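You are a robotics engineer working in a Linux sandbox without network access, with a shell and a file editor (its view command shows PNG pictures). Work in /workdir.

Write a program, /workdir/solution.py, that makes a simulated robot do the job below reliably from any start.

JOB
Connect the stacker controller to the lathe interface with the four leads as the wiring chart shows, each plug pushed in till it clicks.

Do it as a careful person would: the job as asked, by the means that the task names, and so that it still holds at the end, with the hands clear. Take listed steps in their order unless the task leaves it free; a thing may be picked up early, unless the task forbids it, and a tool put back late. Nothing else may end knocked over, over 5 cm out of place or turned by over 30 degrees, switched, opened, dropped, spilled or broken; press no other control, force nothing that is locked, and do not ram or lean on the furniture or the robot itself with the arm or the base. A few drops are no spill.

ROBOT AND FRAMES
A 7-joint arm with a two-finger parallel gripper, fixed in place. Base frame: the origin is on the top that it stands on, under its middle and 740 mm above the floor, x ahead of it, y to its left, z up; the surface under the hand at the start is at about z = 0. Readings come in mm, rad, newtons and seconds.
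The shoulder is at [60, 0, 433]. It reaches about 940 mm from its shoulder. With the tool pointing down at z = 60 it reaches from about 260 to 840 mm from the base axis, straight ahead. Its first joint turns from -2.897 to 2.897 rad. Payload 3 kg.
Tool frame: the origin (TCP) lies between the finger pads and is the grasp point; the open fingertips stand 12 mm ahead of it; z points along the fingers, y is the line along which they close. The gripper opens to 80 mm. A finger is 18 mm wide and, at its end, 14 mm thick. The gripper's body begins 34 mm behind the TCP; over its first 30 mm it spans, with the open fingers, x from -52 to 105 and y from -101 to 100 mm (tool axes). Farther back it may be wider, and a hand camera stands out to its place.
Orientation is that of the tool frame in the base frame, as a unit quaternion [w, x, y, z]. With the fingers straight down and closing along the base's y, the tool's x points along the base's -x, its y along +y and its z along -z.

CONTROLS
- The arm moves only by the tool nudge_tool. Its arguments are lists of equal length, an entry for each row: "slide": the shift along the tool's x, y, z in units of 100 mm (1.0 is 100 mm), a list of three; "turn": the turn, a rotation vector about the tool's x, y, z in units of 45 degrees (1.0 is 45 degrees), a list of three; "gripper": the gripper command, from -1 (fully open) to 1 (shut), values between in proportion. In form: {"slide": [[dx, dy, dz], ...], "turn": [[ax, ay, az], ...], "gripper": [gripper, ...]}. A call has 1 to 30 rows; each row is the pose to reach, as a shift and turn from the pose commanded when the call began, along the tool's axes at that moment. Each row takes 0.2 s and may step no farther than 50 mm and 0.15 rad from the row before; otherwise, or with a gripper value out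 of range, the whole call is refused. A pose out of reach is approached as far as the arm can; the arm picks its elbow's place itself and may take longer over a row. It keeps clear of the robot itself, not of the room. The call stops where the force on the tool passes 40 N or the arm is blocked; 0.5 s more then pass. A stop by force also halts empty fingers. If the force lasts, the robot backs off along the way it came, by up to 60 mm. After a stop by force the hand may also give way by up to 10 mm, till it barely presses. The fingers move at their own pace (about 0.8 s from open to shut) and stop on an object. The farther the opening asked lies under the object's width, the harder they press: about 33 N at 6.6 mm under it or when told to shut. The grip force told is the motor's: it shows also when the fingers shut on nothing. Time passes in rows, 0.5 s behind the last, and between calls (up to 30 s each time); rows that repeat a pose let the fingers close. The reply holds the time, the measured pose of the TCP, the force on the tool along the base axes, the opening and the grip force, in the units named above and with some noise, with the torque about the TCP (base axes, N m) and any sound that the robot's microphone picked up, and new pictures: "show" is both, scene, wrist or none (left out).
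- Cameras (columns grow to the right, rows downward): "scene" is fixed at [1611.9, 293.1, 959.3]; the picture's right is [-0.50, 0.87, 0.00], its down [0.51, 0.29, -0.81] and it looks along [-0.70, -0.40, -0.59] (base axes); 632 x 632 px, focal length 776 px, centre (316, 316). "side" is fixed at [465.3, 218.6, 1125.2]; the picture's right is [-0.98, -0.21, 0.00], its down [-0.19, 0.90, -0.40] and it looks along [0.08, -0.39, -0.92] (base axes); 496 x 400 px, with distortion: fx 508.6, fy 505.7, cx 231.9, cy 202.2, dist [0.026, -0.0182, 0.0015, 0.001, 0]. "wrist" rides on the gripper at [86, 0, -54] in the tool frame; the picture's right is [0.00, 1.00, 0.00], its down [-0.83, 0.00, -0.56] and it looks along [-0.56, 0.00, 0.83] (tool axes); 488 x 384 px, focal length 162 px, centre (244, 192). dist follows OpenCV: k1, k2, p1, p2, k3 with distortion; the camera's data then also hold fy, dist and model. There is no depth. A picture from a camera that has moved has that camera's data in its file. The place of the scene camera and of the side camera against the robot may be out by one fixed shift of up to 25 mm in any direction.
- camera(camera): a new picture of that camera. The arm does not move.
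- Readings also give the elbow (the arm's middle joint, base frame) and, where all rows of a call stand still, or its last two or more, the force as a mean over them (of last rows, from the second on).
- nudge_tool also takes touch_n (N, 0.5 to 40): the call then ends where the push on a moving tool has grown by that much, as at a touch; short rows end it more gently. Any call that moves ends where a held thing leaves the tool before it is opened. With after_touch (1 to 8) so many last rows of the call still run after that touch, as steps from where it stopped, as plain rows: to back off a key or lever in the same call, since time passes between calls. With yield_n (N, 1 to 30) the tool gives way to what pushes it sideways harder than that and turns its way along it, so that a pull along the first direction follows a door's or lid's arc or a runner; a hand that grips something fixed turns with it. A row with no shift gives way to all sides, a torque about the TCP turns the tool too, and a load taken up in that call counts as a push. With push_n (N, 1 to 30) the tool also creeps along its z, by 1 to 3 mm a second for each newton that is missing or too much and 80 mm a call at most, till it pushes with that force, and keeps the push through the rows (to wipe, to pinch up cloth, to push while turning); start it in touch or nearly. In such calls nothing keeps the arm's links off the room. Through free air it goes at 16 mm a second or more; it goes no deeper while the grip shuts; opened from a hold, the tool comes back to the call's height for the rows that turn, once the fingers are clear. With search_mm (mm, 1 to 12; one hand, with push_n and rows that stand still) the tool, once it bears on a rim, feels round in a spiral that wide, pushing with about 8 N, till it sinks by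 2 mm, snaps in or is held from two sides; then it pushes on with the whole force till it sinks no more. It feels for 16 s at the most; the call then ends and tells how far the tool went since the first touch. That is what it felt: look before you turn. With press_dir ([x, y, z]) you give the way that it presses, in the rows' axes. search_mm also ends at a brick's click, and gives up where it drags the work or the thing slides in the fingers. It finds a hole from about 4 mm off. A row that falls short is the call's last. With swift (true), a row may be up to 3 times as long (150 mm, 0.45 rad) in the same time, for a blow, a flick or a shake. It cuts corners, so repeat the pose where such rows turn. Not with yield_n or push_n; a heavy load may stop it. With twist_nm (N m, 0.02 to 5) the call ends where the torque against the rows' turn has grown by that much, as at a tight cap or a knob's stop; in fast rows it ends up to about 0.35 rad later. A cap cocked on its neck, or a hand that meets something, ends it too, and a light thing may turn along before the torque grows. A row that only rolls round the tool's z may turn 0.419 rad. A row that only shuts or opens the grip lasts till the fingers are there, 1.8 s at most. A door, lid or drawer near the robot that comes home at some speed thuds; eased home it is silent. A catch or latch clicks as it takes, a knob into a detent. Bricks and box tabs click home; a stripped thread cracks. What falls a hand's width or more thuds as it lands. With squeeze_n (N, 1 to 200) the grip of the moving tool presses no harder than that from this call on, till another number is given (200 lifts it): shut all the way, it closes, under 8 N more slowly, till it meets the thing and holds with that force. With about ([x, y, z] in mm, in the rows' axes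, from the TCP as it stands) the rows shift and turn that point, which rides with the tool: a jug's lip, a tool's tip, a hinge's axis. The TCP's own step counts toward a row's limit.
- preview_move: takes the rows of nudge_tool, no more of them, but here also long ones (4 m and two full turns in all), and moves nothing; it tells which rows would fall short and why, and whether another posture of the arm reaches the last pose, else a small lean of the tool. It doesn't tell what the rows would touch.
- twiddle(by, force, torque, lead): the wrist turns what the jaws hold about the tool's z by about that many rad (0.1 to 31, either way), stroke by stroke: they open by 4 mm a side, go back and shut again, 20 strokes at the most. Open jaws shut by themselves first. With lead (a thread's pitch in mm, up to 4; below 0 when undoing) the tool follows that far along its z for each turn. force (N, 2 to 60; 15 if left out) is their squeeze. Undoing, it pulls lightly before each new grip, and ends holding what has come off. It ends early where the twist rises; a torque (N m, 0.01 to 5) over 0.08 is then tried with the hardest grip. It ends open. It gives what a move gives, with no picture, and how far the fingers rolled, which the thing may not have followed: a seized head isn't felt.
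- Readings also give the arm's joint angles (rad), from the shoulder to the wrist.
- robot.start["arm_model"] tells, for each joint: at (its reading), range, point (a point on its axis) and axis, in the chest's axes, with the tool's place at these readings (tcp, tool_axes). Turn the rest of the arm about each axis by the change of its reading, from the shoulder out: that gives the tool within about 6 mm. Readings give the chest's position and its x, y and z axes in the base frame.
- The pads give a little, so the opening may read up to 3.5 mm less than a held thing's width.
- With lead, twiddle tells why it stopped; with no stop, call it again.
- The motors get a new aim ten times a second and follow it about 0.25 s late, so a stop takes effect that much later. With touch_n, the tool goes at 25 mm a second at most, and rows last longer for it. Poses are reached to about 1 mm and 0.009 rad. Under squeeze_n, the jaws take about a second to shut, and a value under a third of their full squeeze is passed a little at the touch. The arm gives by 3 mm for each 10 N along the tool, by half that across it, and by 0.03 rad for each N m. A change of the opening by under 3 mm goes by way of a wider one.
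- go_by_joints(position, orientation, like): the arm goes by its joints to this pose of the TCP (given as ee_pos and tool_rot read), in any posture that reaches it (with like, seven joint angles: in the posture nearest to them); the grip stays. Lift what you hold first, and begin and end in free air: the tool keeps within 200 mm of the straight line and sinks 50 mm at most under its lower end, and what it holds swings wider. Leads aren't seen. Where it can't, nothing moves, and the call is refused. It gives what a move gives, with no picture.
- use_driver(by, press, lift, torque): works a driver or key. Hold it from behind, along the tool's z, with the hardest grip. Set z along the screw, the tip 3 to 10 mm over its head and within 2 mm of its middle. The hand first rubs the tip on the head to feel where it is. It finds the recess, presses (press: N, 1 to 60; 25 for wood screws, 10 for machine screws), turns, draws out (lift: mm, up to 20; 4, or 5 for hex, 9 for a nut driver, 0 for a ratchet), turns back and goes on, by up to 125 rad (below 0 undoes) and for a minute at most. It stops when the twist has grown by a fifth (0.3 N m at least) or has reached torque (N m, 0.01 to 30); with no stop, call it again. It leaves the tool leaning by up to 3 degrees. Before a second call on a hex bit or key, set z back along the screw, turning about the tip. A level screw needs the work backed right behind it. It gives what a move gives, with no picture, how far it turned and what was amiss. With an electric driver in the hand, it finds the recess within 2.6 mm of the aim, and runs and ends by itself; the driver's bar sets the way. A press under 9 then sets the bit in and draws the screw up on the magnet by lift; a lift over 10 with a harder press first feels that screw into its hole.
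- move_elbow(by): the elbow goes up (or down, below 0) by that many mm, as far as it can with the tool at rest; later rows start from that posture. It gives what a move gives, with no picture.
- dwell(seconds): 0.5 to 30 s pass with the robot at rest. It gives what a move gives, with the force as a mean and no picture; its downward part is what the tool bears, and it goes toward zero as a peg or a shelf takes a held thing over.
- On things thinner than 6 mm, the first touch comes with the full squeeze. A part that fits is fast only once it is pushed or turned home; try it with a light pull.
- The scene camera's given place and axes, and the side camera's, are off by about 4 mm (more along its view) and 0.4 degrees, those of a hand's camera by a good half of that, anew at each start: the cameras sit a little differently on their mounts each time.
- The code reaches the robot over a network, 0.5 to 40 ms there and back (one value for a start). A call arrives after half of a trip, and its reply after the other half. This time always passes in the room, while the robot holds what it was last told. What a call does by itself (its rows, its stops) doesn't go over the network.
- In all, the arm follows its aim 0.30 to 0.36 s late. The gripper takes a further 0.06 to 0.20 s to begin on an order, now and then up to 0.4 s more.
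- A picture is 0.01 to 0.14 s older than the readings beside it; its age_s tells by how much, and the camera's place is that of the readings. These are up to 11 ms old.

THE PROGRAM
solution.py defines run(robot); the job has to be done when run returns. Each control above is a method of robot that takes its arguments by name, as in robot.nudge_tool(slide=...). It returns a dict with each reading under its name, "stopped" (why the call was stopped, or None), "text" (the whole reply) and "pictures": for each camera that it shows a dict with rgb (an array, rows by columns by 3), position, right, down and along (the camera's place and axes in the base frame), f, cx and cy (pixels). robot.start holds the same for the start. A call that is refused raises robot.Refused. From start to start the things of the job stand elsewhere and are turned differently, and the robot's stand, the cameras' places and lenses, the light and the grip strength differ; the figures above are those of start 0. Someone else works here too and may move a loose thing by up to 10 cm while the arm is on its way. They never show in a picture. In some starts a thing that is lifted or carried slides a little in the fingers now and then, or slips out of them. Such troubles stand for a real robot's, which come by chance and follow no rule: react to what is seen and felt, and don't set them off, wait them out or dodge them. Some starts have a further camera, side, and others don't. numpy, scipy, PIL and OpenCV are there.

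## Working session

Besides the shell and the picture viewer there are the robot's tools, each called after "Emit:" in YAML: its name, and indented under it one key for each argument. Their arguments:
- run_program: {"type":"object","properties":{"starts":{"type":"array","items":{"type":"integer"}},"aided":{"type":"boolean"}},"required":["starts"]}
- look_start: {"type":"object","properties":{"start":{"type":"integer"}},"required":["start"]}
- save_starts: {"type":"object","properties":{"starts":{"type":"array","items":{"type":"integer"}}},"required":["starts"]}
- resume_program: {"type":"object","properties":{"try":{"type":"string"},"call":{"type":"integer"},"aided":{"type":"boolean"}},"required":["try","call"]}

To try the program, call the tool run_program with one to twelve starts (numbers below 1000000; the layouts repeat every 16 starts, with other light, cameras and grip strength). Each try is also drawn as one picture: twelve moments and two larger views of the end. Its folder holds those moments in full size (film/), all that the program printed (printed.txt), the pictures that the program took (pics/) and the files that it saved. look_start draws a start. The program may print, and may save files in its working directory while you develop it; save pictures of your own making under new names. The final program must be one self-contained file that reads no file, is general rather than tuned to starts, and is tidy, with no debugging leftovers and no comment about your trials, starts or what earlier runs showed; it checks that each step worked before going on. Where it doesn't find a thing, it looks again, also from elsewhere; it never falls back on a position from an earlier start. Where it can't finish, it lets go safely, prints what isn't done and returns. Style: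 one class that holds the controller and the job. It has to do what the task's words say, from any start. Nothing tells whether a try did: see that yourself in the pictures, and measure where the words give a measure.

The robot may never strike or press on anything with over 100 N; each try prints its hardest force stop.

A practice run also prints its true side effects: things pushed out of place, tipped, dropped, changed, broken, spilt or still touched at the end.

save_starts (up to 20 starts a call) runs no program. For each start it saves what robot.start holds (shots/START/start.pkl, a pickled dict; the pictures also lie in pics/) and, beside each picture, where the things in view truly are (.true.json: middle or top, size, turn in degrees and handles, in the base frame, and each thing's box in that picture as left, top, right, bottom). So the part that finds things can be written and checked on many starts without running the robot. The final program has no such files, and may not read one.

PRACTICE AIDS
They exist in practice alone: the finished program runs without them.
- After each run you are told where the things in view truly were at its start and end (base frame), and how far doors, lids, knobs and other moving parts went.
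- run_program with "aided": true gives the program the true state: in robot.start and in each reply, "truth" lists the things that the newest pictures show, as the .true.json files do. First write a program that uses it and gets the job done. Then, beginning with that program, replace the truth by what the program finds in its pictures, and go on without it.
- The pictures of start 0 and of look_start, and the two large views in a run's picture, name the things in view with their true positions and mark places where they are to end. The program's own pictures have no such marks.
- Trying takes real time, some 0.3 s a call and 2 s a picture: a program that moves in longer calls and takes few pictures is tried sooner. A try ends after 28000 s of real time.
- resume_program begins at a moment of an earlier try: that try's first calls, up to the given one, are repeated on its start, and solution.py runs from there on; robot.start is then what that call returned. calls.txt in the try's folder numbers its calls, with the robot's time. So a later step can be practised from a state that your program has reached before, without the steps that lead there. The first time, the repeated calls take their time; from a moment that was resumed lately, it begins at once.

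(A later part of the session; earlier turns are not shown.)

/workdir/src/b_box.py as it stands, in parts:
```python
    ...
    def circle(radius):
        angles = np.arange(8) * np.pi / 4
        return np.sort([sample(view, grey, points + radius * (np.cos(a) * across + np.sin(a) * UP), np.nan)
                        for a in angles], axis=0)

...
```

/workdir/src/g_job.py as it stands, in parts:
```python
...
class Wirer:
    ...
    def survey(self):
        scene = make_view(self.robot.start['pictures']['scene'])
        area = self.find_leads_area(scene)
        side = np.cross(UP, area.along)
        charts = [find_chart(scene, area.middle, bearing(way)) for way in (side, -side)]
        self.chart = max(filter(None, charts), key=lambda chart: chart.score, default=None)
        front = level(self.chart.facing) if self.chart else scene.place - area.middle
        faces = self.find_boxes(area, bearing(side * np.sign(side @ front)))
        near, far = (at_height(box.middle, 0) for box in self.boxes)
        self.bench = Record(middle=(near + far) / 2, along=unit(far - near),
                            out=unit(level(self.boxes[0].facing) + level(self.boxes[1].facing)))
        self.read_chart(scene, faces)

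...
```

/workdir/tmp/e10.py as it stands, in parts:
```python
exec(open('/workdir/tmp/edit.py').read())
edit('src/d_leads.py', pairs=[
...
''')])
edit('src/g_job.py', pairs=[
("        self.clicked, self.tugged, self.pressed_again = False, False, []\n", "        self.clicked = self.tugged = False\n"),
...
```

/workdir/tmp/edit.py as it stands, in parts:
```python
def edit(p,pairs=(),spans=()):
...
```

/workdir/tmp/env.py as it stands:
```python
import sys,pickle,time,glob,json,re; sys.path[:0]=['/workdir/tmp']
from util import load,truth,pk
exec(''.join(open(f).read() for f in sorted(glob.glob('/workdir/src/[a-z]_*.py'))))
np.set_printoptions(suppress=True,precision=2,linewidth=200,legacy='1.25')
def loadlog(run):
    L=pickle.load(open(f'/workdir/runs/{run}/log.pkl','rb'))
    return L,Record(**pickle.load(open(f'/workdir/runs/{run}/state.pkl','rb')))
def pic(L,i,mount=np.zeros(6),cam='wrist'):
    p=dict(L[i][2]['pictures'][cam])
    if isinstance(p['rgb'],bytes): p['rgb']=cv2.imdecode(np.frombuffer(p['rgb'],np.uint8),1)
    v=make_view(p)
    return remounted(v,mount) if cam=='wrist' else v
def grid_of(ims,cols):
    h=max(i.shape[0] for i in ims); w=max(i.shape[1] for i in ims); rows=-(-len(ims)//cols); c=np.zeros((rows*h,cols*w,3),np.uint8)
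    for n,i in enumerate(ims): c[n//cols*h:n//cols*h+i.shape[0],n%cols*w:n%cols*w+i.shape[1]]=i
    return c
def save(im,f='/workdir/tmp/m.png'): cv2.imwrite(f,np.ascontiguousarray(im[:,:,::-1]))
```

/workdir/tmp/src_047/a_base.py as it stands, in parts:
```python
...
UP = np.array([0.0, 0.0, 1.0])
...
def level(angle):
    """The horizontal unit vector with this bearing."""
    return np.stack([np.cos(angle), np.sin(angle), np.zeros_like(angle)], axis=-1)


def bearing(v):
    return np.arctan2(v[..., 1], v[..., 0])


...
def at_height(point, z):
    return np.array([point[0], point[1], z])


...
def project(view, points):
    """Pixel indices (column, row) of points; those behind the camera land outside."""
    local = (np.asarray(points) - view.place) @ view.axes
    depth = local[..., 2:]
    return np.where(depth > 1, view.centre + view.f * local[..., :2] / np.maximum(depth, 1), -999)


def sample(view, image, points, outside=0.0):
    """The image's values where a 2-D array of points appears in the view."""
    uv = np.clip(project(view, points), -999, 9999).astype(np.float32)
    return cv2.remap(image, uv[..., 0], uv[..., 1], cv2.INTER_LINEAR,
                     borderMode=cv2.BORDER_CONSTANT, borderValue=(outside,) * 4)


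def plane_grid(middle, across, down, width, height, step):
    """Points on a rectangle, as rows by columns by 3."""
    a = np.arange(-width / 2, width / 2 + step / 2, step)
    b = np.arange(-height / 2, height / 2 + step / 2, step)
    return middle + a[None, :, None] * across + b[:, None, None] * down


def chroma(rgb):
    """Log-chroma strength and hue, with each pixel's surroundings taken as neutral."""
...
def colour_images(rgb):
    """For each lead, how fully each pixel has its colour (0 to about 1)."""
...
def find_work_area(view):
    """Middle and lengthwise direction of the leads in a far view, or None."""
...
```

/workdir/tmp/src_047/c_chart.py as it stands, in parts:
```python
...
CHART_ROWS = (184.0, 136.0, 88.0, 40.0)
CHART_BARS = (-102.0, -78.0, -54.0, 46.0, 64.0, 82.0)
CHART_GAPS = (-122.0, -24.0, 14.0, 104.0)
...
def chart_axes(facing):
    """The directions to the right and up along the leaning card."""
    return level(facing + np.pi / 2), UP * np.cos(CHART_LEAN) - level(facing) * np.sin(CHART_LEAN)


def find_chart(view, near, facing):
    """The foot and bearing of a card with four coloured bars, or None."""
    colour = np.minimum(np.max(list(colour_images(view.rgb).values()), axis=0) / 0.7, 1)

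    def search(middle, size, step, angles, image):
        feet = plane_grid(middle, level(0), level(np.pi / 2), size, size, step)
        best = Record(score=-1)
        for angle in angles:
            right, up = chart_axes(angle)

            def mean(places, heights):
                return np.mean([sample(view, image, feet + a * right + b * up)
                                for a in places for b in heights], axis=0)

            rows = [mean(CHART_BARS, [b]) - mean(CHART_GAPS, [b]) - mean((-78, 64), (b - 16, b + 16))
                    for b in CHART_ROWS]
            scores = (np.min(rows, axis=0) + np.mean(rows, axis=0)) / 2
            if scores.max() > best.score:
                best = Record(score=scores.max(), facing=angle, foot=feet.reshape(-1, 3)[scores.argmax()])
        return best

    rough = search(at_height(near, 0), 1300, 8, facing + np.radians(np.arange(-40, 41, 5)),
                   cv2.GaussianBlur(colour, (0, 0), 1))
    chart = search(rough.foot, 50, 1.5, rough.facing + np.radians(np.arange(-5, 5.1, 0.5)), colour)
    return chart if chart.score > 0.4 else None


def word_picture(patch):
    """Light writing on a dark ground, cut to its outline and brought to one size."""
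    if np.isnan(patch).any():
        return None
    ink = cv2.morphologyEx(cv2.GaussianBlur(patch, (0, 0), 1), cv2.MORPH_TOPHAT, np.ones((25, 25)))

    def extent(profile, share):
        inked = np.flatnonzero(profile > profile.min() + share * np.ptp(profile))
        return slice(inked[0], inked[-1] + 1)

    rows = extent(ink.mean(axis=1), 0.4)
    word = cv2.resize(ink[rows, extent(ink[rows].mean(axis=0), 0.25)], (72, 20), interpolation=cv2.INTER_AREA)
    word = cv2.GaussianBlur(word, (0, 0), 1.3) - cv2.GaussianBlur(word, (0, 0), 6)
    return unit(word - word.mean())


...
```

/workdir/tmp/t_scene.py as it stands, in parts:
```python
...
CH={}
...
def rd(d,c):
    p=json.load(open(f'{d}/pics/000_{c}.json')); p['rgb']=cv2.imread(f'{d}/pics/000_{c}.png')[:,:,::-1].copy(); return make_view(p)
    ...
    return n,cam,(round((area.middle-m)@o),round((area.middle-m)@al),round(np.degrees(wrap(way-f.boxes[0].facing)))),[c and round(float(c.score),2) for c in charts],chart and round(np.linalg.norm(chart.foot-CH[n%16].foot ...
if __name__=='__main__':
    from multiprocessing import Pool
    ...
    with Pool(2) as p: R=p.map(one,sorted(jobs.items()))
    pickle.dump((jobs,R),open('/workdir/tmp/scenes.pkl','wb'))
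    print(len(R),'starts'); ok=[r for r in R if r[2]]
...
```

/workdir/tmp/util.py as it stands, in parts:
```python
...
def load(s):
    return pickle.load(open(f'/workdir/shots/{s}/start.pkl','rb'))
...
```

```bash
cd /workdir; cat > tmp/t_c130.py <<'E'
exec(open('/workdir/tmp/t_scene.py').read().split("if __name__")[0])
jobs,R=pickle.load(open('/workdir/tmp/scenes.pkl','rb'))
print('scores',np.percentile([max(s or 0 for s in r[3]) for r in R],[0,0.5,1,2,5,50]))
src=open('/workdir/src/c_chart.py').read().replace("return chart if chart.score > 0.4 else None","print('   rough',rough,'fine',chart); return chart"); exec(src)
scene=rd(jobs[130],'scene'); area=find_work_area(scene); side=np.cross(UP,area.along)
for way in (side,-side): c=find_chart(scene,area.middle,bearing(way))
t=CH[130%16]; print(t)
im=scene.rgb.copy(); right,up=chart_axes(t.facing)
for a in CHART_BARS:
    for b in CHART_ROWS: cv2.circle(im,tuple(project(scene,t.foot+a*right+b*up).round().astype(int).tolist()),2,(255,0,255),-1)
save(cv2.resize(im[280:,:260],None,fx=1.6,fy=1.6))
E
python3 tmp/t_c130.py
```

```text
scores [0.   0.91 0.91 0.92 0.93 0.96]
   rough namespace(score=0.29438916, facing=1.792935919374926, foot=array([ 813.7 , -491.57,    0.  ])) fine namespace(score=0.36531094, facing=1.7842092731149544, foot=array([ 812.7 , -491.07,    0.  ]))
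   rough namespace(score=0.10533627, facing=-1.1741238090154342, foot=array([ 397.7 , -267.57,    0.  ])) fine namespace(score=0.1873582, facing=-1.1741238090154342, foot=array([ 395.2 , -265.57,    0.  ]))
namespace(score=0.9526887, facing=1.587576081292773, foot=array([ 835.63, -508.96,    0.  ]))
```

View /workdir/tmp/m.png

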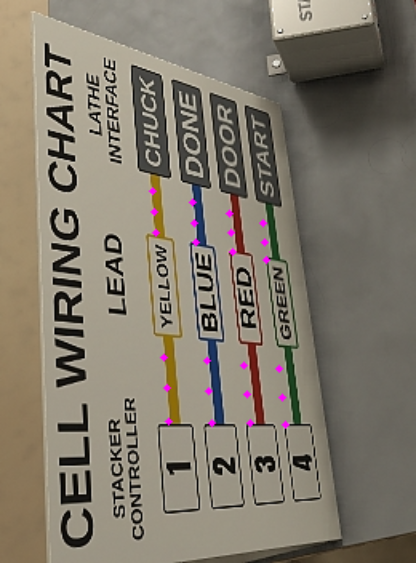

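```bash
cd /workdir; python3 - <<'E'
exec(open('/workdir/tmp/edit.py').read())
s=open('src/c_chart.py').read()
a=s.index('def find_chart'); b=s.index('def word_picture')
s=s[:a]+'''def find_chart(view, near, facing):
    """The foot and bearing of a card with four coloured bars, or None."""
    colour = np.minimum(np.max(list(colour_images(view.rgb).values()), axis=0) / 0.7, 1)
    blurred = cv2.GaussianBlur(colour, (0, 0), 1)

    def search(middle, size, step, angle, image):
        def mean(places, heights):
            return np.mean([sample(view, image, feet + a * right + b * up) for a in places for b in heights], axis=0)

        feet, (right, up) = plane_grid(middle, level(0), level(np.pi / 2), size, size, step), chart_axes(angle)
        rows = [mean(CHART_BARS, [b]) - mean(CHART_GAPS, [b]) - mean((-78, 64), (b - 16, b + 16)) for b in CHART_ROWS]
        scores = (np.min(rows, axis=0) + np.mean(rows, axis=0)) / 2
        return Record(score=scores.max(), facing=angle, foot=feet.reshape(-1, 3)[scores.argmax()])

    rough = [search(at_height(near, 0), 1300, 8, facing + turn, blurred) for turn in np.radians(np.arange(-40, 41, 5))]
    chart = best_of(search(guess.foot, 50, 1.5, guess.facing + turn, colour)
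                    for guess in rough for turn in np.radians(np.arange(-2.5, 2.6, 0.5)))
    return chart if chart.score > 0.5 else None


'''+s[b:]
s=s.replace('''def find_chart(view''','''def best_of(findings):
    return max(filter(None, findings), key=lambda finding: finding.score, default=None)


def find_chart(view''')
open('src/c_chart.py','w').write(s)
edit('src/g_job.py', pairs=[("""        charts = [find_chart(scene, area.middle, bearing(way)) for way in (side, -side)]
        self.chart = max(filter(None, charts), key=lambda chart: chart.score, default=None)
""","""        self.chart = best_of(find_chart(scene, area.middle, bearing(way)) for way in (side, -side))
""")])
E
cat > tmp/t_scene2.py <<'E'
exec(open('/workdir/tmp/t_scene.py').read().split("if __name__")[0])
exec(open('/workdir/src/c_chart.py').read().replace("chart.score > 0.5","True"))
if __name__=='__main__':
    from multiprocessing import Pool
    jobs,_=pickle.load(open('/workdir/tmp/scenes.pkl','rb'))
    with Pool(2) as p: R=p.map(one,sorted(jobs.items()))
    print('right side',np.percentile([max(r[3]) for r in R],[0,0.5,2,50]),'wrong side',np.percentile([min(r[3]) for r in R],[50,98,100]),'foot',np.percentile([r[4] for r in R],[50,98,100]),'turn',max(abs(r[2][2]) for r in R))
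    print([r for r in R if r[0]==130])
E
time timeout 570 python3 tmp/t_scene2.py
```

```text
right side [0.38 0.91 0.92 0.96] wrong side [0.2  0.32 0.37] foot [ 15.  38. 149.] turn 8
[(130, [40, 739, 999], (166, 17, 3), [0.38, 0.19], 149)]
real	9m2.925s
user	17m14.648s
sys	0m10.089s
```

```bash
cd /workdir; cat > tmp/t_c130b.py <<'E'
exec(open('/workdir/tmp/t_scene.py').read().split("if __name__")[0])
view=rd('/workdir/runs/046_start130','scene'); t=CH[2]
colour=np.minimum(np.max(list(colour_images(view.rgb).values()),axis=0)/0.7,1); blurred=cv2.GaussianBlur(colour,(0,0),1)
def search(middle,size,step,angle,image):
    def mean(places,heights): return np.mean([sample(view,image,feet+a*right+b*up) for a in places for b in heights],axis=0)
    feet,(right,up)=plane_grid(middle,level(0),level(np.pi/2),size,size,step),chart_axes(angle)
    rows=[mean(CHART_BARS,[b])-mean(CHART_GAPS,[b])-mean((-78,64),(b-16,b+16)) for b in CHART_ROWS]
    scores=(np.min(rows,axis=0)+np.mean(rows,axis=0))/2
    return round(float(scores.max()),2),feet.reshape(-1,3)[scores.argmax()].round().tolist()
for d in (-3,-1,0,1,3): print(d,search(t.foot,80,1,t.facing+np.radians(d),colour),search(t.foot,80,1,t.facing+np.radians(d),blurred),[search(t.foot+[0,o,0],80,8,t.facing+np.radians(d),blurred)[0] for o in (0,2,4,6)])
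E
python3 tmp/t_c130b.py
```

```text
-3 (0.21, [838.0, -504.0, 0.0]) (0.17, [828.0, -504.0, 0.0]) [0.12, 0.13, 0.17, 0.16]
-1 (0.56, [826.0, -502.0, 0.0]) (0.5, [836.0, -502.0, 0.0]) [0.4, 0.14, 0.23, 0.45]
0 (0.68, [834.0, -502.0, 0.0]) (0.61, [836.0, -502.0, 0.0]) [0.44, 0.2, 0.28, 0.54]
1 (0.75, [823.0, -503.0, 0.0]) (0.62, [824.0, -503.0, 0.0]) [0.42, 0.23, 0.31, 0.57]
3 (0.45, [834.0, -503.0, 0.0]) (0.41, [834.0, -503.0, 0.0]) [0.27, 0.15, 0.26, 0.39]
```

```bash
cd /workdir; python3 - <<'E'
s=open('src/c_chart.py').read()
a=s.index('    rough = [search'); b=s.index('def word_picture')
s=s[:a]+'''    for step, turn_step in ((8, 5), (4, 2.5)):
        rough = best_of(search(at_height(near, 0), 1300, step, facing + turn, blurred)
                        for turn in np.radians(np.arange(-40, 41, turn_step)))
        chart = best_of(search(rough.foot, 50, 1.5, rough.facing + turn, colour)
                        for turn in np.radians(np.arange(-5, 5.1, 0.5)))
        if chart.score > 0.5:
            return chart
    return None


'''+s[b:]
open('src/c_chart.py','w').write(s)
E
cat > tmp/t_scene2.py <<'E'
exec(open('/workdir/tmp/t_scene.py').read().split("if __name__")[0])
if __name__=='__main__':
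    from multiprocessing import Pool
    jobs,R0=pickle.load(open('/workdir/tmp/scenes.pkl','rb'))
    pick=[r[0] for r in sorted(R0,key=lambda r:r[1][0]/np.linalg.norm(r[1]))[:24]]
    with Pool(2) as p: R=p.map(one,[(n,jobs[n]) for n in pick])
    for r in R[:6]: print(r)
    print('both sides found',sum(all(r[3]) for r in R),'none',sum(not any(r[3]) for r in R),'foot',max(r[4] for r in R),'turn',max(abs(r[2][2]) for r in R))
E
time python3 tmp/t_scene2.py; grep -h "= find_chart" runs/04[05]_*/log.txt runs/03[89]_*/log.txt | sed 's/.*score=\([0-9.]*\).*/\1/' | sort | head -3; awk 'length>120' src/*.py; tmp/build.sh main
```

```text
(130, [40, 739, 999], (166, 17, 3), [0.74, None], 15)
(1102, [277, 827, 943], (151, 29, 5), [0.94, None], 8)
(1121, [306, 912, 848], (133, -77, 4), [0.92, None], 9)
(1088, [310, 869, 879], (169, 20, -1), [0.95, None], 9)
(1017, [314, 894, 874], (156, 67, -1), [0.93, None], 8)
(1056, [315, 755, 984], (177, 34, -1), [0.95, None], 12)
both sides found 0 none 0 foot 25 turn 6
0.92
0.93
0.93
built
real	2m5.948s
user	3m57.332s
sys	0m0.995s
```

```bash
cd /workdir; cat > tmp/t_ext.py <<'E'
exec(open('/workdir/tmp/env.py').read())
jobs,_=pickle.load(open('/workdir/tmp/scenes.pkl','rb')); rows=[]
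for n,d in sorted(jobs.items()):
    im=cv2.imread(f'{d}/pics/000_wrist.png')[:,:,::-1].astype(np.float32); g=im.mean(2)
    body=im[345:380,60:430]; lb=np.log(body.reshape(-1,3).mean(0)+5)
    noise=(g-cv2.GaussianBlur(g,(0,0),1.5))[345:378,60:430].std()
    cn=((im[...,0]-im[...,2])-cv2.GaussianBlur(im[...,0]-im[...,2],(0,0),2))[345:378,60:430].std()
    gx=np.abs(cv2.Sobel(g,cv2.CV_32F,1,0,ksize=1)); gb=np.abs(cv2.Sobel(cv2.GaussianBlur(g,(0,0),1.5),cv2.CV_32F,1,0,ksize=1))
    sharp=np.percentile(gx,99.7)/np.percentile(gb,99.7)
    sat=np.percentile(chroma(im.astype(np.uint8))[0],99.8)
    rows.append((n,np.median(g),lb[0]-lb[2],lb[1]-(lb[0]+lb[2])/2,noise,cn,sharp,json.load(open(f'{d}/pics/000_wrist.json'))['f']))
A=np.array(rows); tried=A[:,0]<1000
for k,name in enumerate(['bright','red-blue','green','noise','chroma noise','sharp','f'],1):
    o=np.argsort(A[:,k]); print(name,'tried range',A[tried,k].min().round(2),A[tried,k].max().round(2),'low',[(int(A[i,0]),round(A[i,k],2)) for i in o[:3]],'high',[(int(A[i,0]),round(A[i,k],2)) for i in o[-3:]])
F=pickle.load(open('/workdir/tmp/mounts.pkl','rb')); print(sorted([(round(np.linalg.norm(f.mount[:3]),1),r) for r,f in F.items() if f])[-5:], F['047_start134'].mount)
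E
python3 tmp/t_ext.py
```

```text
bright tried range 101.67 237.0 low [(130, 101.67), (95, 104.0), (1148, 106.33)] high [(56, 189.0), (1117, 192.0), (116, 237.0)]
red-blue tried range -0.09 0.22 low [(1080, -0.11), (1075, -0.11), (1000, -0.11)] high [(1121, 0.19), (1029, 0.2), (126, 0.22)]
green tried range -0.03 0.03 low [(1047, -0.03), (7, -0.03), (1005, -0.03)] high [(126, 0.03), (97, 0.03), (1158, 0.04)]
noise tried range 0.53 2.94 low [(116, 0.53), (1016, 0.61), (1153, 0.61)] high [(1131, 2.33), (85, 2.94), (1089, 4.08)]
chroma noise tried range 0.42 0.72 low [(116, 0.42), (1134, 0.57), (1084, 0.57)] high [(1087, 0.88), (1114, 0.95), (1089, 1.52)]
sharp tried range 1.52 3.92 low [(1000, 1.5), (124, 1.52), (1100, 1.54)] high [(1027, 3.83), (1011, 3.84), (114, 3.92)]
f tried range 161.7 161.7 low [(0, 161.7), (1, 161.7), (2, 161.7)] high [(1157, 161.7), (1158, 161.7), (1159, 161.7)]
[(6.0, '034_start72'), (6.3, '047_start138'), (6.8, '038_start80'), (6.9, '039_start94'), (7.1, '038_start85')] [ 2.48 -0.67 -0.55  0.    0.   -0.  ]
```

Emit:
run_program:
  starts: [140,143,130,134,1089,1148,1000,1117,1114,1100]

```text
start 140: the program ran to its end; ended at 919 s after 322 calls; force stops 0; side effects: none; picture: runs/056_start140/film.png
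truly, at the start (base frame, mm): yellow lead middle [509.0, -228.0, 4.0]; yellow plug middle [792.0, -219.0, 7.0], turned -85.0 degrees; yellow plug middle [226.0, -228.0, 7.0], turned -91.0 degrees; blue lead middle [399.0, -163.0, 6.0]; blue plug middle [680.0, -116.0, 7.0], turned -85.0 degrees; blue plug middle [117.0, -195.0, 7.0], turned 89.0 degrees; red lead middle [583.0, -224.0, 3.0]; red plug middle [856.0, -157.0, 7.0], turned -78.0 degrees; red plug middle [309.0, -279.0, 7.0], turned -87.0 degrees; green lead middle [419.0, -179.0, 3.0]; green plug middle [700.0, -167.0, 7.0], turned -78.0 degrees; green plug middle [139.0, -158.0, 7.0], turned -90.0 degrees
truly, at the end (base frame, mm): yellow lead middle [490.0, -212.0, 27.0]; yellow plug middle [660.0, -335.0, 50.0], turned -89.0 degrees; yellow plug middle [341.0, -334.0, 50.0], turned 134.0 degrees; blue lead middle [444.0, -229.0, 26.0]; blue plug middle [610.0, -335.0, 50.0], turned -180.0 degrees; blue plug middle [240.0, -335.0, 50.0], turned -180.0 degrees; red lead middle [478.0, -189.0, 20.0]; red plug middle [560.0, -335.0, 50.0], turned -143.0 degrees; red plug middle [390.0, -335.0, 50.0], turned 179.0 degrees; green lead middle [444.0, -209.0, 26.0]; green plug middle [510.0, -335.0, 50.0], turned -180.0 degrees; green plug middle [290.0, -335.0, 50.0], turned 180.0 degrees
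Trying again: the fingers landed on something.
Trying again: the lead caught on something.
All four leads are connected as the chart shows.
steps 14
real 945 calls 322

start 143: the program ran to its end; ended at 679 s after 230 calls; force stops 0; side effects: none; picture: runs/056_start143/film.png
truly, at the start (base frame, mm): yellow lead middle [471.0, 103.0, 3.0]; yellow plug middle [682.0, 293.0, 7.0], turned -48.0 degrees; yellow plug middle [257.0, -86.0, 7.0], turned -47.0 degrees; blue lead middle [505.0, 281.0, 6.0]; blue plug middle [729.0, 452.0, 7.0], turned 121.0 degrees; blue plug middle [261.0, 145.0, 7.0], turned -78.0 degrees; red lead middle [575.0, 216.0, 3.0]; red plug middle [788.0, 405.0, 7.0], turned -48.0 degrees; red plug middle [362.0, 27.0, 7.0], turned -45.0 degrees; green lead middle [397.0, 238.0, 3.0]; green plug middle [599.0, 437.0, 7.0], turned -49.0 degrees; green plug middle [186.0, 50.0, 7.0], turned -58.0 degrees
truly, at the end (base frame, mm): yellow lead middle [462.0, 242.0, 22.0]; yellow plug middle [668.0, 266.0, 50.0], turned -135.0 degrees; yellow plug middle [441.0, 40.0, 49.0], turned 117.0 degrees; blue lead middle [420.0, 179.0, 29.0]; blue plug middle [632.0, 230.0, 50.0], turned 45.0 degrees; blue plug middle [371.0, -31.0, 50.0], turned 45.0 degrees; red lead middle [432.0, 234.0, 19.0]; red plug middle [597.0, 195.0, 50.0], turned -124.0 degrees; red plug middle [477.0, 75.0, 49.0], turned -137.0 degrees; green lead middle [388.0, 184.0, 25.0]; green plug middle [562.0, 159.0, 50.0], turned 37.0 degrees; green plug middle [406.0, 4.0, 50.0], turned 36.0 degrees
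All four leads are connected as the chart shows.
steps 8
real 620 calls 230

start 130: the program ran to its end; ended at 796 s after 263 calls; force stops 0; side effects: none; picture: runs/056_start130/film.png
truly, at the start (base frame, mm): yellow lead middle [401.0, -244.0, 3.0]; yellow plug middle [686.0, -233.0, 7.0], turned -86.0 degrees; yellow plug middle [117.0, -255.0, 7.0], turned -86.0 degrees; blue lead middle [361.0, -168.0, 3.0]; blue plug middle [644.0, -153.0, 7.0], turned -78.0 degrees; blue plug middle [78.0, -165.0, 7.0], turned -89.0 degrees; red lead middle [342.0, -344.0, 3.0]; red plug middle [626.0, -356.0, 7.0], turned -92.0 degrees; red plug middle [57.0, -331.0, 7.0], turned -91.0 degrees; green lead middle [385.0, -205.0, 7.0]; green plug middle [650.0, -114.0, 7.0], turned 116.0 degrees; green plug middle [108.0, -212.0, 7.0], turned -104.0 degrees
truly, at the end (base frame, mm): yellow lead middle [397.0, -257.0, 22.0]; yellow plug middle [560.0, -385.0, 50.0], turned -124.0 degrees; yellow plug middle [240.0, -385.0, 50.0], turned 151.0 degrees; blue lead middle [331.0, -265.0, 34.0]; blue plug middle [510.0, -385.0, 50.0], turned -163.0 degrees; blue plug middle [140.0, -385.0, 50.0], turned -175.0 degrees; red lead middle [343.0, -251.0, 32.0]; red plug middle [460.0, -385.0, 50.0], turned -180.0 degrees; red plug middle [290.0, -385.0, 50.0], turned 103.0 degrees; green lead middle [292.0, -248.0, 24.0]; green plug middle [410.0, -385.0, 50.0], turned 0.0 degrees; green plug middle [190.0, -385.0, 50.0], turned -41.0 degrees
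All four leads are connected as the chart shows.
steps 12
real 726 calls 263

start 134: the program ran to its end; ended at 620 s after 238 calls; force stops 0; side effects: none; picture: runs/056_start134/film.png
truly, at the start (base frame, mm): yellow lead middle [569.0, -138.0, 3.0]; yellow plug middle [842.0, -194.0, 7.0], turned -95.0 degrees; yellow plug middle [294.0, -98.0, 7.0], turned -84.0 degrees; blue lead middle [458.0, 39.0, 3.0]; blue plug middle [743.0, 41.0, 7.0], turned -89.0 degrees; blue plug middle [174.0, 37.0, 7.0], turned -89.0 degrees; red lead middle [415.0, -152.0, 4.0]; red plug middle [698.0, -123.0, 7.0], turned -93.0 degrees; red plug middle [131.0, -171.0, 7.0], turned -82.0 degrees; green lead middle [472.0, -49.0, 3.0]; green plug middle [756.0, -56.0, 7.0], turned -90.0 degrees; green plug middle [187.0, -44.0, 7.0], turned -90.0 degrees
truly, at the end (base frame, mm): yellow lead middle [498.0, -113.0, 26.0]; yellow plug middle [660.0, -235.0, 50.0], turned -118.0 degrees; yellow plug middle [340.0, -234.0, 51.0], turned -179.0 degrees; blue lead middle [434.0, -119.0, 24.0]; blue plug middle [610.0, -235.0, 50.0], turned -6.0 degrees; blue plug middle [240.0, -235.0, 50.0], turned 174.0 degrees; red lead middle [492.0, -103.0, 32.0]; red plug middle [560.0, -235.0, 50.0], turned -1.0 degrees; red plug middle [390.0, -235.0, 50.0], turned 9.0 degrees; green lead middle [400.0, -95.0, 24.0]; green plug middle [510.0, -235.0, 50.0], turned -11.0 degrees; green plug middle [290.0, -235.0, 50.0], turned 13.0 degrees
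All four leads are connected as the chart shows.
steps 9
real 552 calls 238

start 1089: the program ran to its end; ended at 668 s after 218 calls; force stops 0; side effects: none; picture: runs/056_start1089/film.png
truly, at the start (base frame, mm): yellow lead middle [337.0, 304.0, 3.0]; yellow plug middle [364.0, 586.0, 7.0], turned -4.0 degrees; yellow plug middle [311.0, 23.0, 7.0], turned 0.0 degrees; blue lead middle [197.0, 308.0, 4.0]; blue plug middle [164.0, 556.0, 7.0], turned 153.0 degrees; blue plug middle [266.0, 53.0, 7.0], turned -10.0 degrees; red lead middle [300.0, 409.0, 4.0]; red plug middle [268.0, 690.0, 7.0], turned 8.0 degrees; red plug middle [339.0, 128.0, 7.0], turned -2.0 degrees; green lead middle [202.0, 327.0, 3.0]; green plug middle [202.0, 611.0, 7.0], turned 0.0 degrees; green plug middle [192.0, 44.0, 7.0], turned -1.0 degrees
truly, at the end (base frame, mm): yellow lead middle [258.0, 448.0, 20.0]; yellow plug middle [384.0, 610.0, 51.0], turned 176.0 degrees; yellow plug middle [385.0, 290.0, 50.0], turned 140.0 degrees; blue lead middle [271.0, 377.0, 25.0]; blue plug middle [385.0, 560.0, 50.0], turned 90.0 degrees; blue plug middle [385.0, 190.0, 50.0], turned 90.0 degrees; red lead middle [239.0, 429.0, 22.0]; red plug middle [385.0, 510.0, 50.0], turned 75.0 degrees; red plug middle [385.0, 340.0, 50.0], turned 133.0 degrees; green lead middle [245.0, 353.0, 24.0]; green plug middle [385.0, 460.0, 50.0], turned 60.0 degrees; green plug middle [385.0, 240.0, 50.0], turned 66.0 degrees
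Trying again: the fingers landed on something.
All four leads are connected as the chart shows.
steps 10
real 623 calls 218

start 1148: the program ran to its end; ended at 703 s after 245 calls; force stops 0; side effects: none; picture: runs/056_start1148/film.png
truly, at the start (base frame, mm): yellow lead middle [509.0, -228.0, 4.0]; yellow plug middle [792.0, -219.0, 7.0], turned -85.0 degrees; yellow plug middle [226.0, -228.0, 7.0], turned -91.0 degrees; blue lead middle [399.0, -163.0, 6.0]; blue plug middle [680.0, -116.0, 7.0], turned -85.0 degrees; blue plug middle [117.0, -195.0, 7.0], turned 89.0 degrees; red lead middle [583.0, -224.0, 3.0]; red plug middle [856.0, -157.0, 7.0], turned -78.0 degrees; red plug middle [309.0, -279.0, 7.0], turned -87.0 degrees; green lead middle [419.0, -179.0, 3.0]; green plug middle [700.0, -167.0, 7.0], turned -78.0 degrees; green plug middle [139.0, -158.0, 7.0], turned -90.0 degrees
truly, at the end (base frame, mm): yellow lead middle [498.0, -207.0, 22.0]; yellow plug middle [660.0, -335.0, 50.0], turned -28.0 degrees; yellow plug middle [340.0, -335.0, 50.0], turned 116.0 degrees; blue lead middle [429.0, -214.0, 34.0]; blue plug middle [610.0, -335.0, 50.0], turned -180.0 degrees; blue plug middle [240.0, -334.0, 49.0], turned -178.0 degrees; red lead middle [440.0, -202.0, 26.0]; red plug middle [560.0, -335.0, 50.0], turned -54.0 degrees; red plug middle [390.0, -334.0, 49.0], turned -179.0 degrees; green lead middle [384.0, -199.0, 23.0]; green plug middle [510.0, -335.0, 49.0], turned -67.0 degrees; green plug middle [290.0, -334.0, 51.0], turned -92.0 degrees
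All four leads are connected as the chart shows.
steps 8
real 664 calls 245

start 1000: the program ran to its end; ended at 1104 s after 409 calls; force stops 0; side effects: none; picture: runs/056_start1000/film.png
truly, at the start (base frame, mm): yellow lead middle [472.0, -287.0, 3.0]; yellow plug middle [756.0, -301.0, 7.0], turned -93.0 degrees; yellow plug middle [189.0, -290.0, 7.0], turned -89.0 degrees; blue lead middle [472.0, -58.0, 3.0]; blue plug middle [752.0, -113.0, 7.0], turned -100.0 degrees; blue plug middle [193.0, -4.0, 7.0], turned -100.0 degrees; red lead middle [327.0, -278.0, 5.0]; red plug middle [552.0, -131.0, 7.0], turned -42.0 degrees; red plug middle [52.0, -314.0, 7.0], turned -88.0 degrees; green lead middle [318.0, -225.0, 3.0]; green plug middle [602.0, -241.0, 7.0], turned -92.0 degrees; green plug middle [34.0, -211.0, 7.0], turned -92.0 degrees
truly, at the end (base frame, mm): yellow lead middle [455.0, -206.0, 20.0]; yellow plug middle [610.0, -334.0, 49.0], turned -80.0 degrees; yellow plug middle [290.0, -334.0, 50.0], turned 179.0 degrees; blue lead middle [377.0, -218.0, 29.0]; blue plug middle [560.0, -334.0, 51.0], turned 87.0 degrees; blue plug middle [190.0, -334.0, 50.0], turned 92.0 degrees; red lead middle [477.0, -260.0, 22.0]; red plug middle [510.0, -335.0, 50.0], turned 179.0 degrees; red plug middle [340.0, -335.0, 50.0], turned 24.0 degrees; green lead middle [329.0, -200.0, 32.0]; green plug middle [460.0, -335.0, 50.0], turned -1.0 degrees; green plug middle [240.0, -335.0, 50.0], turned 0.0 degrees
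Trying again: the fingers did not get hold of the blue lead.
All four leads are connected as the chart shows.
steps 14
real 904 calls 409

start 1117: the program ran to its end; ended at 542 s after 187 calls; force stops 0; side effects: none; picture: runs/056_start1117/film.png
truly, at the start (base frame, mm): yellow lead middle [367.0, -250.0, 3.0]; yellow plug middle [648.0, -206.0, 7.0], turned -80.0 degrees; yellow plug middle [85.0, -293.0, 7.0], turned -80.0 degrees; blue lead middle [552.0, -188.0, 3.0]; blue plug middle [832.0, -149.0, 7.0], turned -84.0 degrees; blue plug middle [274.0, -236.0, 7.0], turned -84.0 degrees; red lead middle [534.0, -283.0, 3.0]; red plug middle [815.0, -244.0, 7.0], turned -81.0 degrees; red plug middle [252.0, -322.0, 7.0], turned -81.0 degrees; green lead middle [520.0, -184.0, 4.0]; green plug middle [804.0, -200.0, 7.0], turned -91.0 degrees; green plug middle [238.0, -173.0, 7.0], turned -89.0 degrees
truly, at the end (base frame, mm): yellow lead middle [477.0, -214.0, 23.0]; yellow plug middle [660.0, -335.0, 50.0], turned -179.0 degrees; yellow plug middle [340.0, -335.0, 50.0], turned 39.0 degrees; blue lead middle [432.0, -219.0, 27.0]; blue plug middle [610.0, -335.0, 50.0], turned -16.0 degrees; blue plug middle [240.0, -335.0, 50.0], turned 158.0 degrees; red lead middle [454.0, -192.0, 23.0]; red plug middle [560.0, -335.0, 50.0], turned -129.0 degrees; red plug middle [390.0, -334.0, 51.0], turned -174.0 degrees; green lead middle [416.0, -199.0, 22.0]; green plug middle [510.0, -335.0, 50.0], turned -179.0 degrees; green plug middle [290.0, -335.0, 50.0], turned 34.0 degrees
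All four leads are connected as the chart shows.
steps 8
real 510 calls 187

start 1114: the program ran to its end; ended at 688 s after 253 calls; force stops 0; side effects: none; picture: runs/056_start1114/film.png
truly, at the start (base frame, mm): yellow lead middle [362.0, -455.0, 3.0]; yellow plug middle [554.0, -665.0, 7.0], turned -137.0 degrees; yellow plug middle [170.0, -244.0, 7.0], turned -136.0 degrees; blue lead middle [473.0, -378.0, 5.0]; blue plug middle [644.0, -597.0, 7.0], turned 58.0 degrees; blue plug middle [313.0, -149.0, 7.0], turned -130.0 degrees; red lead middle [255.0, -435.0, 3.0]; red plug middle [450.0, -642.0, 7.0], turned -136.0 degrees; red plug middle [61.0, -227.0, 7.0], turned -136.0 degrees; green lead middle [425.0, -331.0, 3.0]; green plug middle [655.0, -499.0, 7.0], turned -122.0 degrees; green plug middle [197.0, -161.0, 7.0], turned -125.0 degrees
truly, at the end (base frame, mm): yellow lead middle [345.0, -426.0, 20.0]; yellow plug middle [372.0, -632.0, 49.0], turned -132.0 degrees; yellow plug middle [145.0, -406.0, 50.0], turned 108.0 degrees; blue lead middle [291.0, -387.0, 30.0]; blue plug middle [336.0, -597.0, 50.0], turned -44.0 degrees; blue plug middle [75.0, -336.0, 50.0], turned -90.0 degrees; red lead middle [348.0, -405.0, 21.0]; red plug middle [301.0, -561.0, 49.0], turned 137.0 degrees; red plug middle [181.0, -442.0, 50.0], turned 91.0 degrees; green lead middle [289.0, -352.0, 26.0]; green plug middle [266.0, -526.0, 49.0], turned -111.0 degrees; green plug middle [110.0, -371.0, 50.0], turned -35.0 degrees
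Trying again: the lead slipped out of the fingers.
Trying again: the lead slipped out of the fingers.
All four leads are connected as the chart shows.
steps 11
real 578 calls 253

start 1100: the program ran to its end; ended at 656 s after 218 calls; force stops 0; side effects: none; picture: runs/056_start1100/film.png
truly, at the start (base frame, mm): yellow lead middle [509.0, -228.0, 4.0]; yellow plug middle [792.0, -219.0, 7.0], turned -85.0 degrees; yellow plug middle [226.0, -228.0, 7.0], turned -91.0 degrees; blue lead middle [399.0, -163.0, 6.0]; blue plug middle [680.0, -116.0, 7.0], turned -85.0 degrees; blue plug middle [117.0, -195.0, 7.0], turned 89.0 degrees; red lead middle [583.0, -224.0, 3.0]; red plug middle [856.0, -157.0, 7.0], turned -78.0 degrees; red plug middle [309.0, -279.0, 7.0], turned -87.0 degrees; green lead middle [419.0, -179.0, 3.0]; green plug middle [700.0, -167.0, 7.0], turned -78.0 degrees; green plug middle [139.0, -158.0, 7.0], turned -90.0 degrees
truly, at the end (base frame, mm): yellow lead middle [496.0, -207.0, 21.0]; yellow plug middle [660.0, -335.0, 50.0], turned -64.0 degrees; yellow plug middle [340.0, -335.0, 50.0], turned -16.0 degrees; blue lead middle [419.0, -216.0, 28.0]; blue plug middle [610.0, -335.0, 50.0], turned -180.0 degrees; blue plug middle [240.0, -335.0, 50.0], turned 180.0 degrees; red lead middle [437.0, -208.0, 25.0]; red plug middle [560.0, -335.0, 50.0], turned -113.0 degrees; red plug middle [390.0, -335.0, 50.0], turned -180.0 degrees; green lead middle [368.0, -212.0, 24.0]; green plug middle [510.0, -335.0, 50.0], turned -17.0 degrees; green plug middle [290.0, -335.0, 50.0], turned -180.0 degrees
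Trying again: none of the free plugs can be got hold of.
All four leads are connected as the chart shows.
steps 10
real 685 calls 218
```

```bash
cd /workdir; ls; ls src; cat tmp/build.sh; wc -l src/*.py; ls runs | tail -15
```

```text
__pycache__
pics
runs
shots
solution.py
src
start0
tmp
a_base.py
b_box.py
c_chart.py
d_leads.py
e_room.py
e_sarm.py
f_plan.py
g_job.py
#!/bin/bash
cd /workdir; cat src/[a-y]_*.py tmp/dbg.py tmp/${1:-main}.py > solution.py; python3 -m py_compile solution.py && echo built
  120 src/a_base.py
  139 src/b_box.py
   92 src/c_chart.py
  151 src/d_leads.py
  121 src/e_room.py
   69 src/e_sarm.py
  319 src/f_plan.py
  647 src/g_job.py
 1658 total
047_start141
047_start142
047_start143
047_start144
047_start145
056_start1000
056_start1089
056_start1100
056_start1114
056_start1117
056_start1148
056_start130
056_start134
056_start140
056_start143
```

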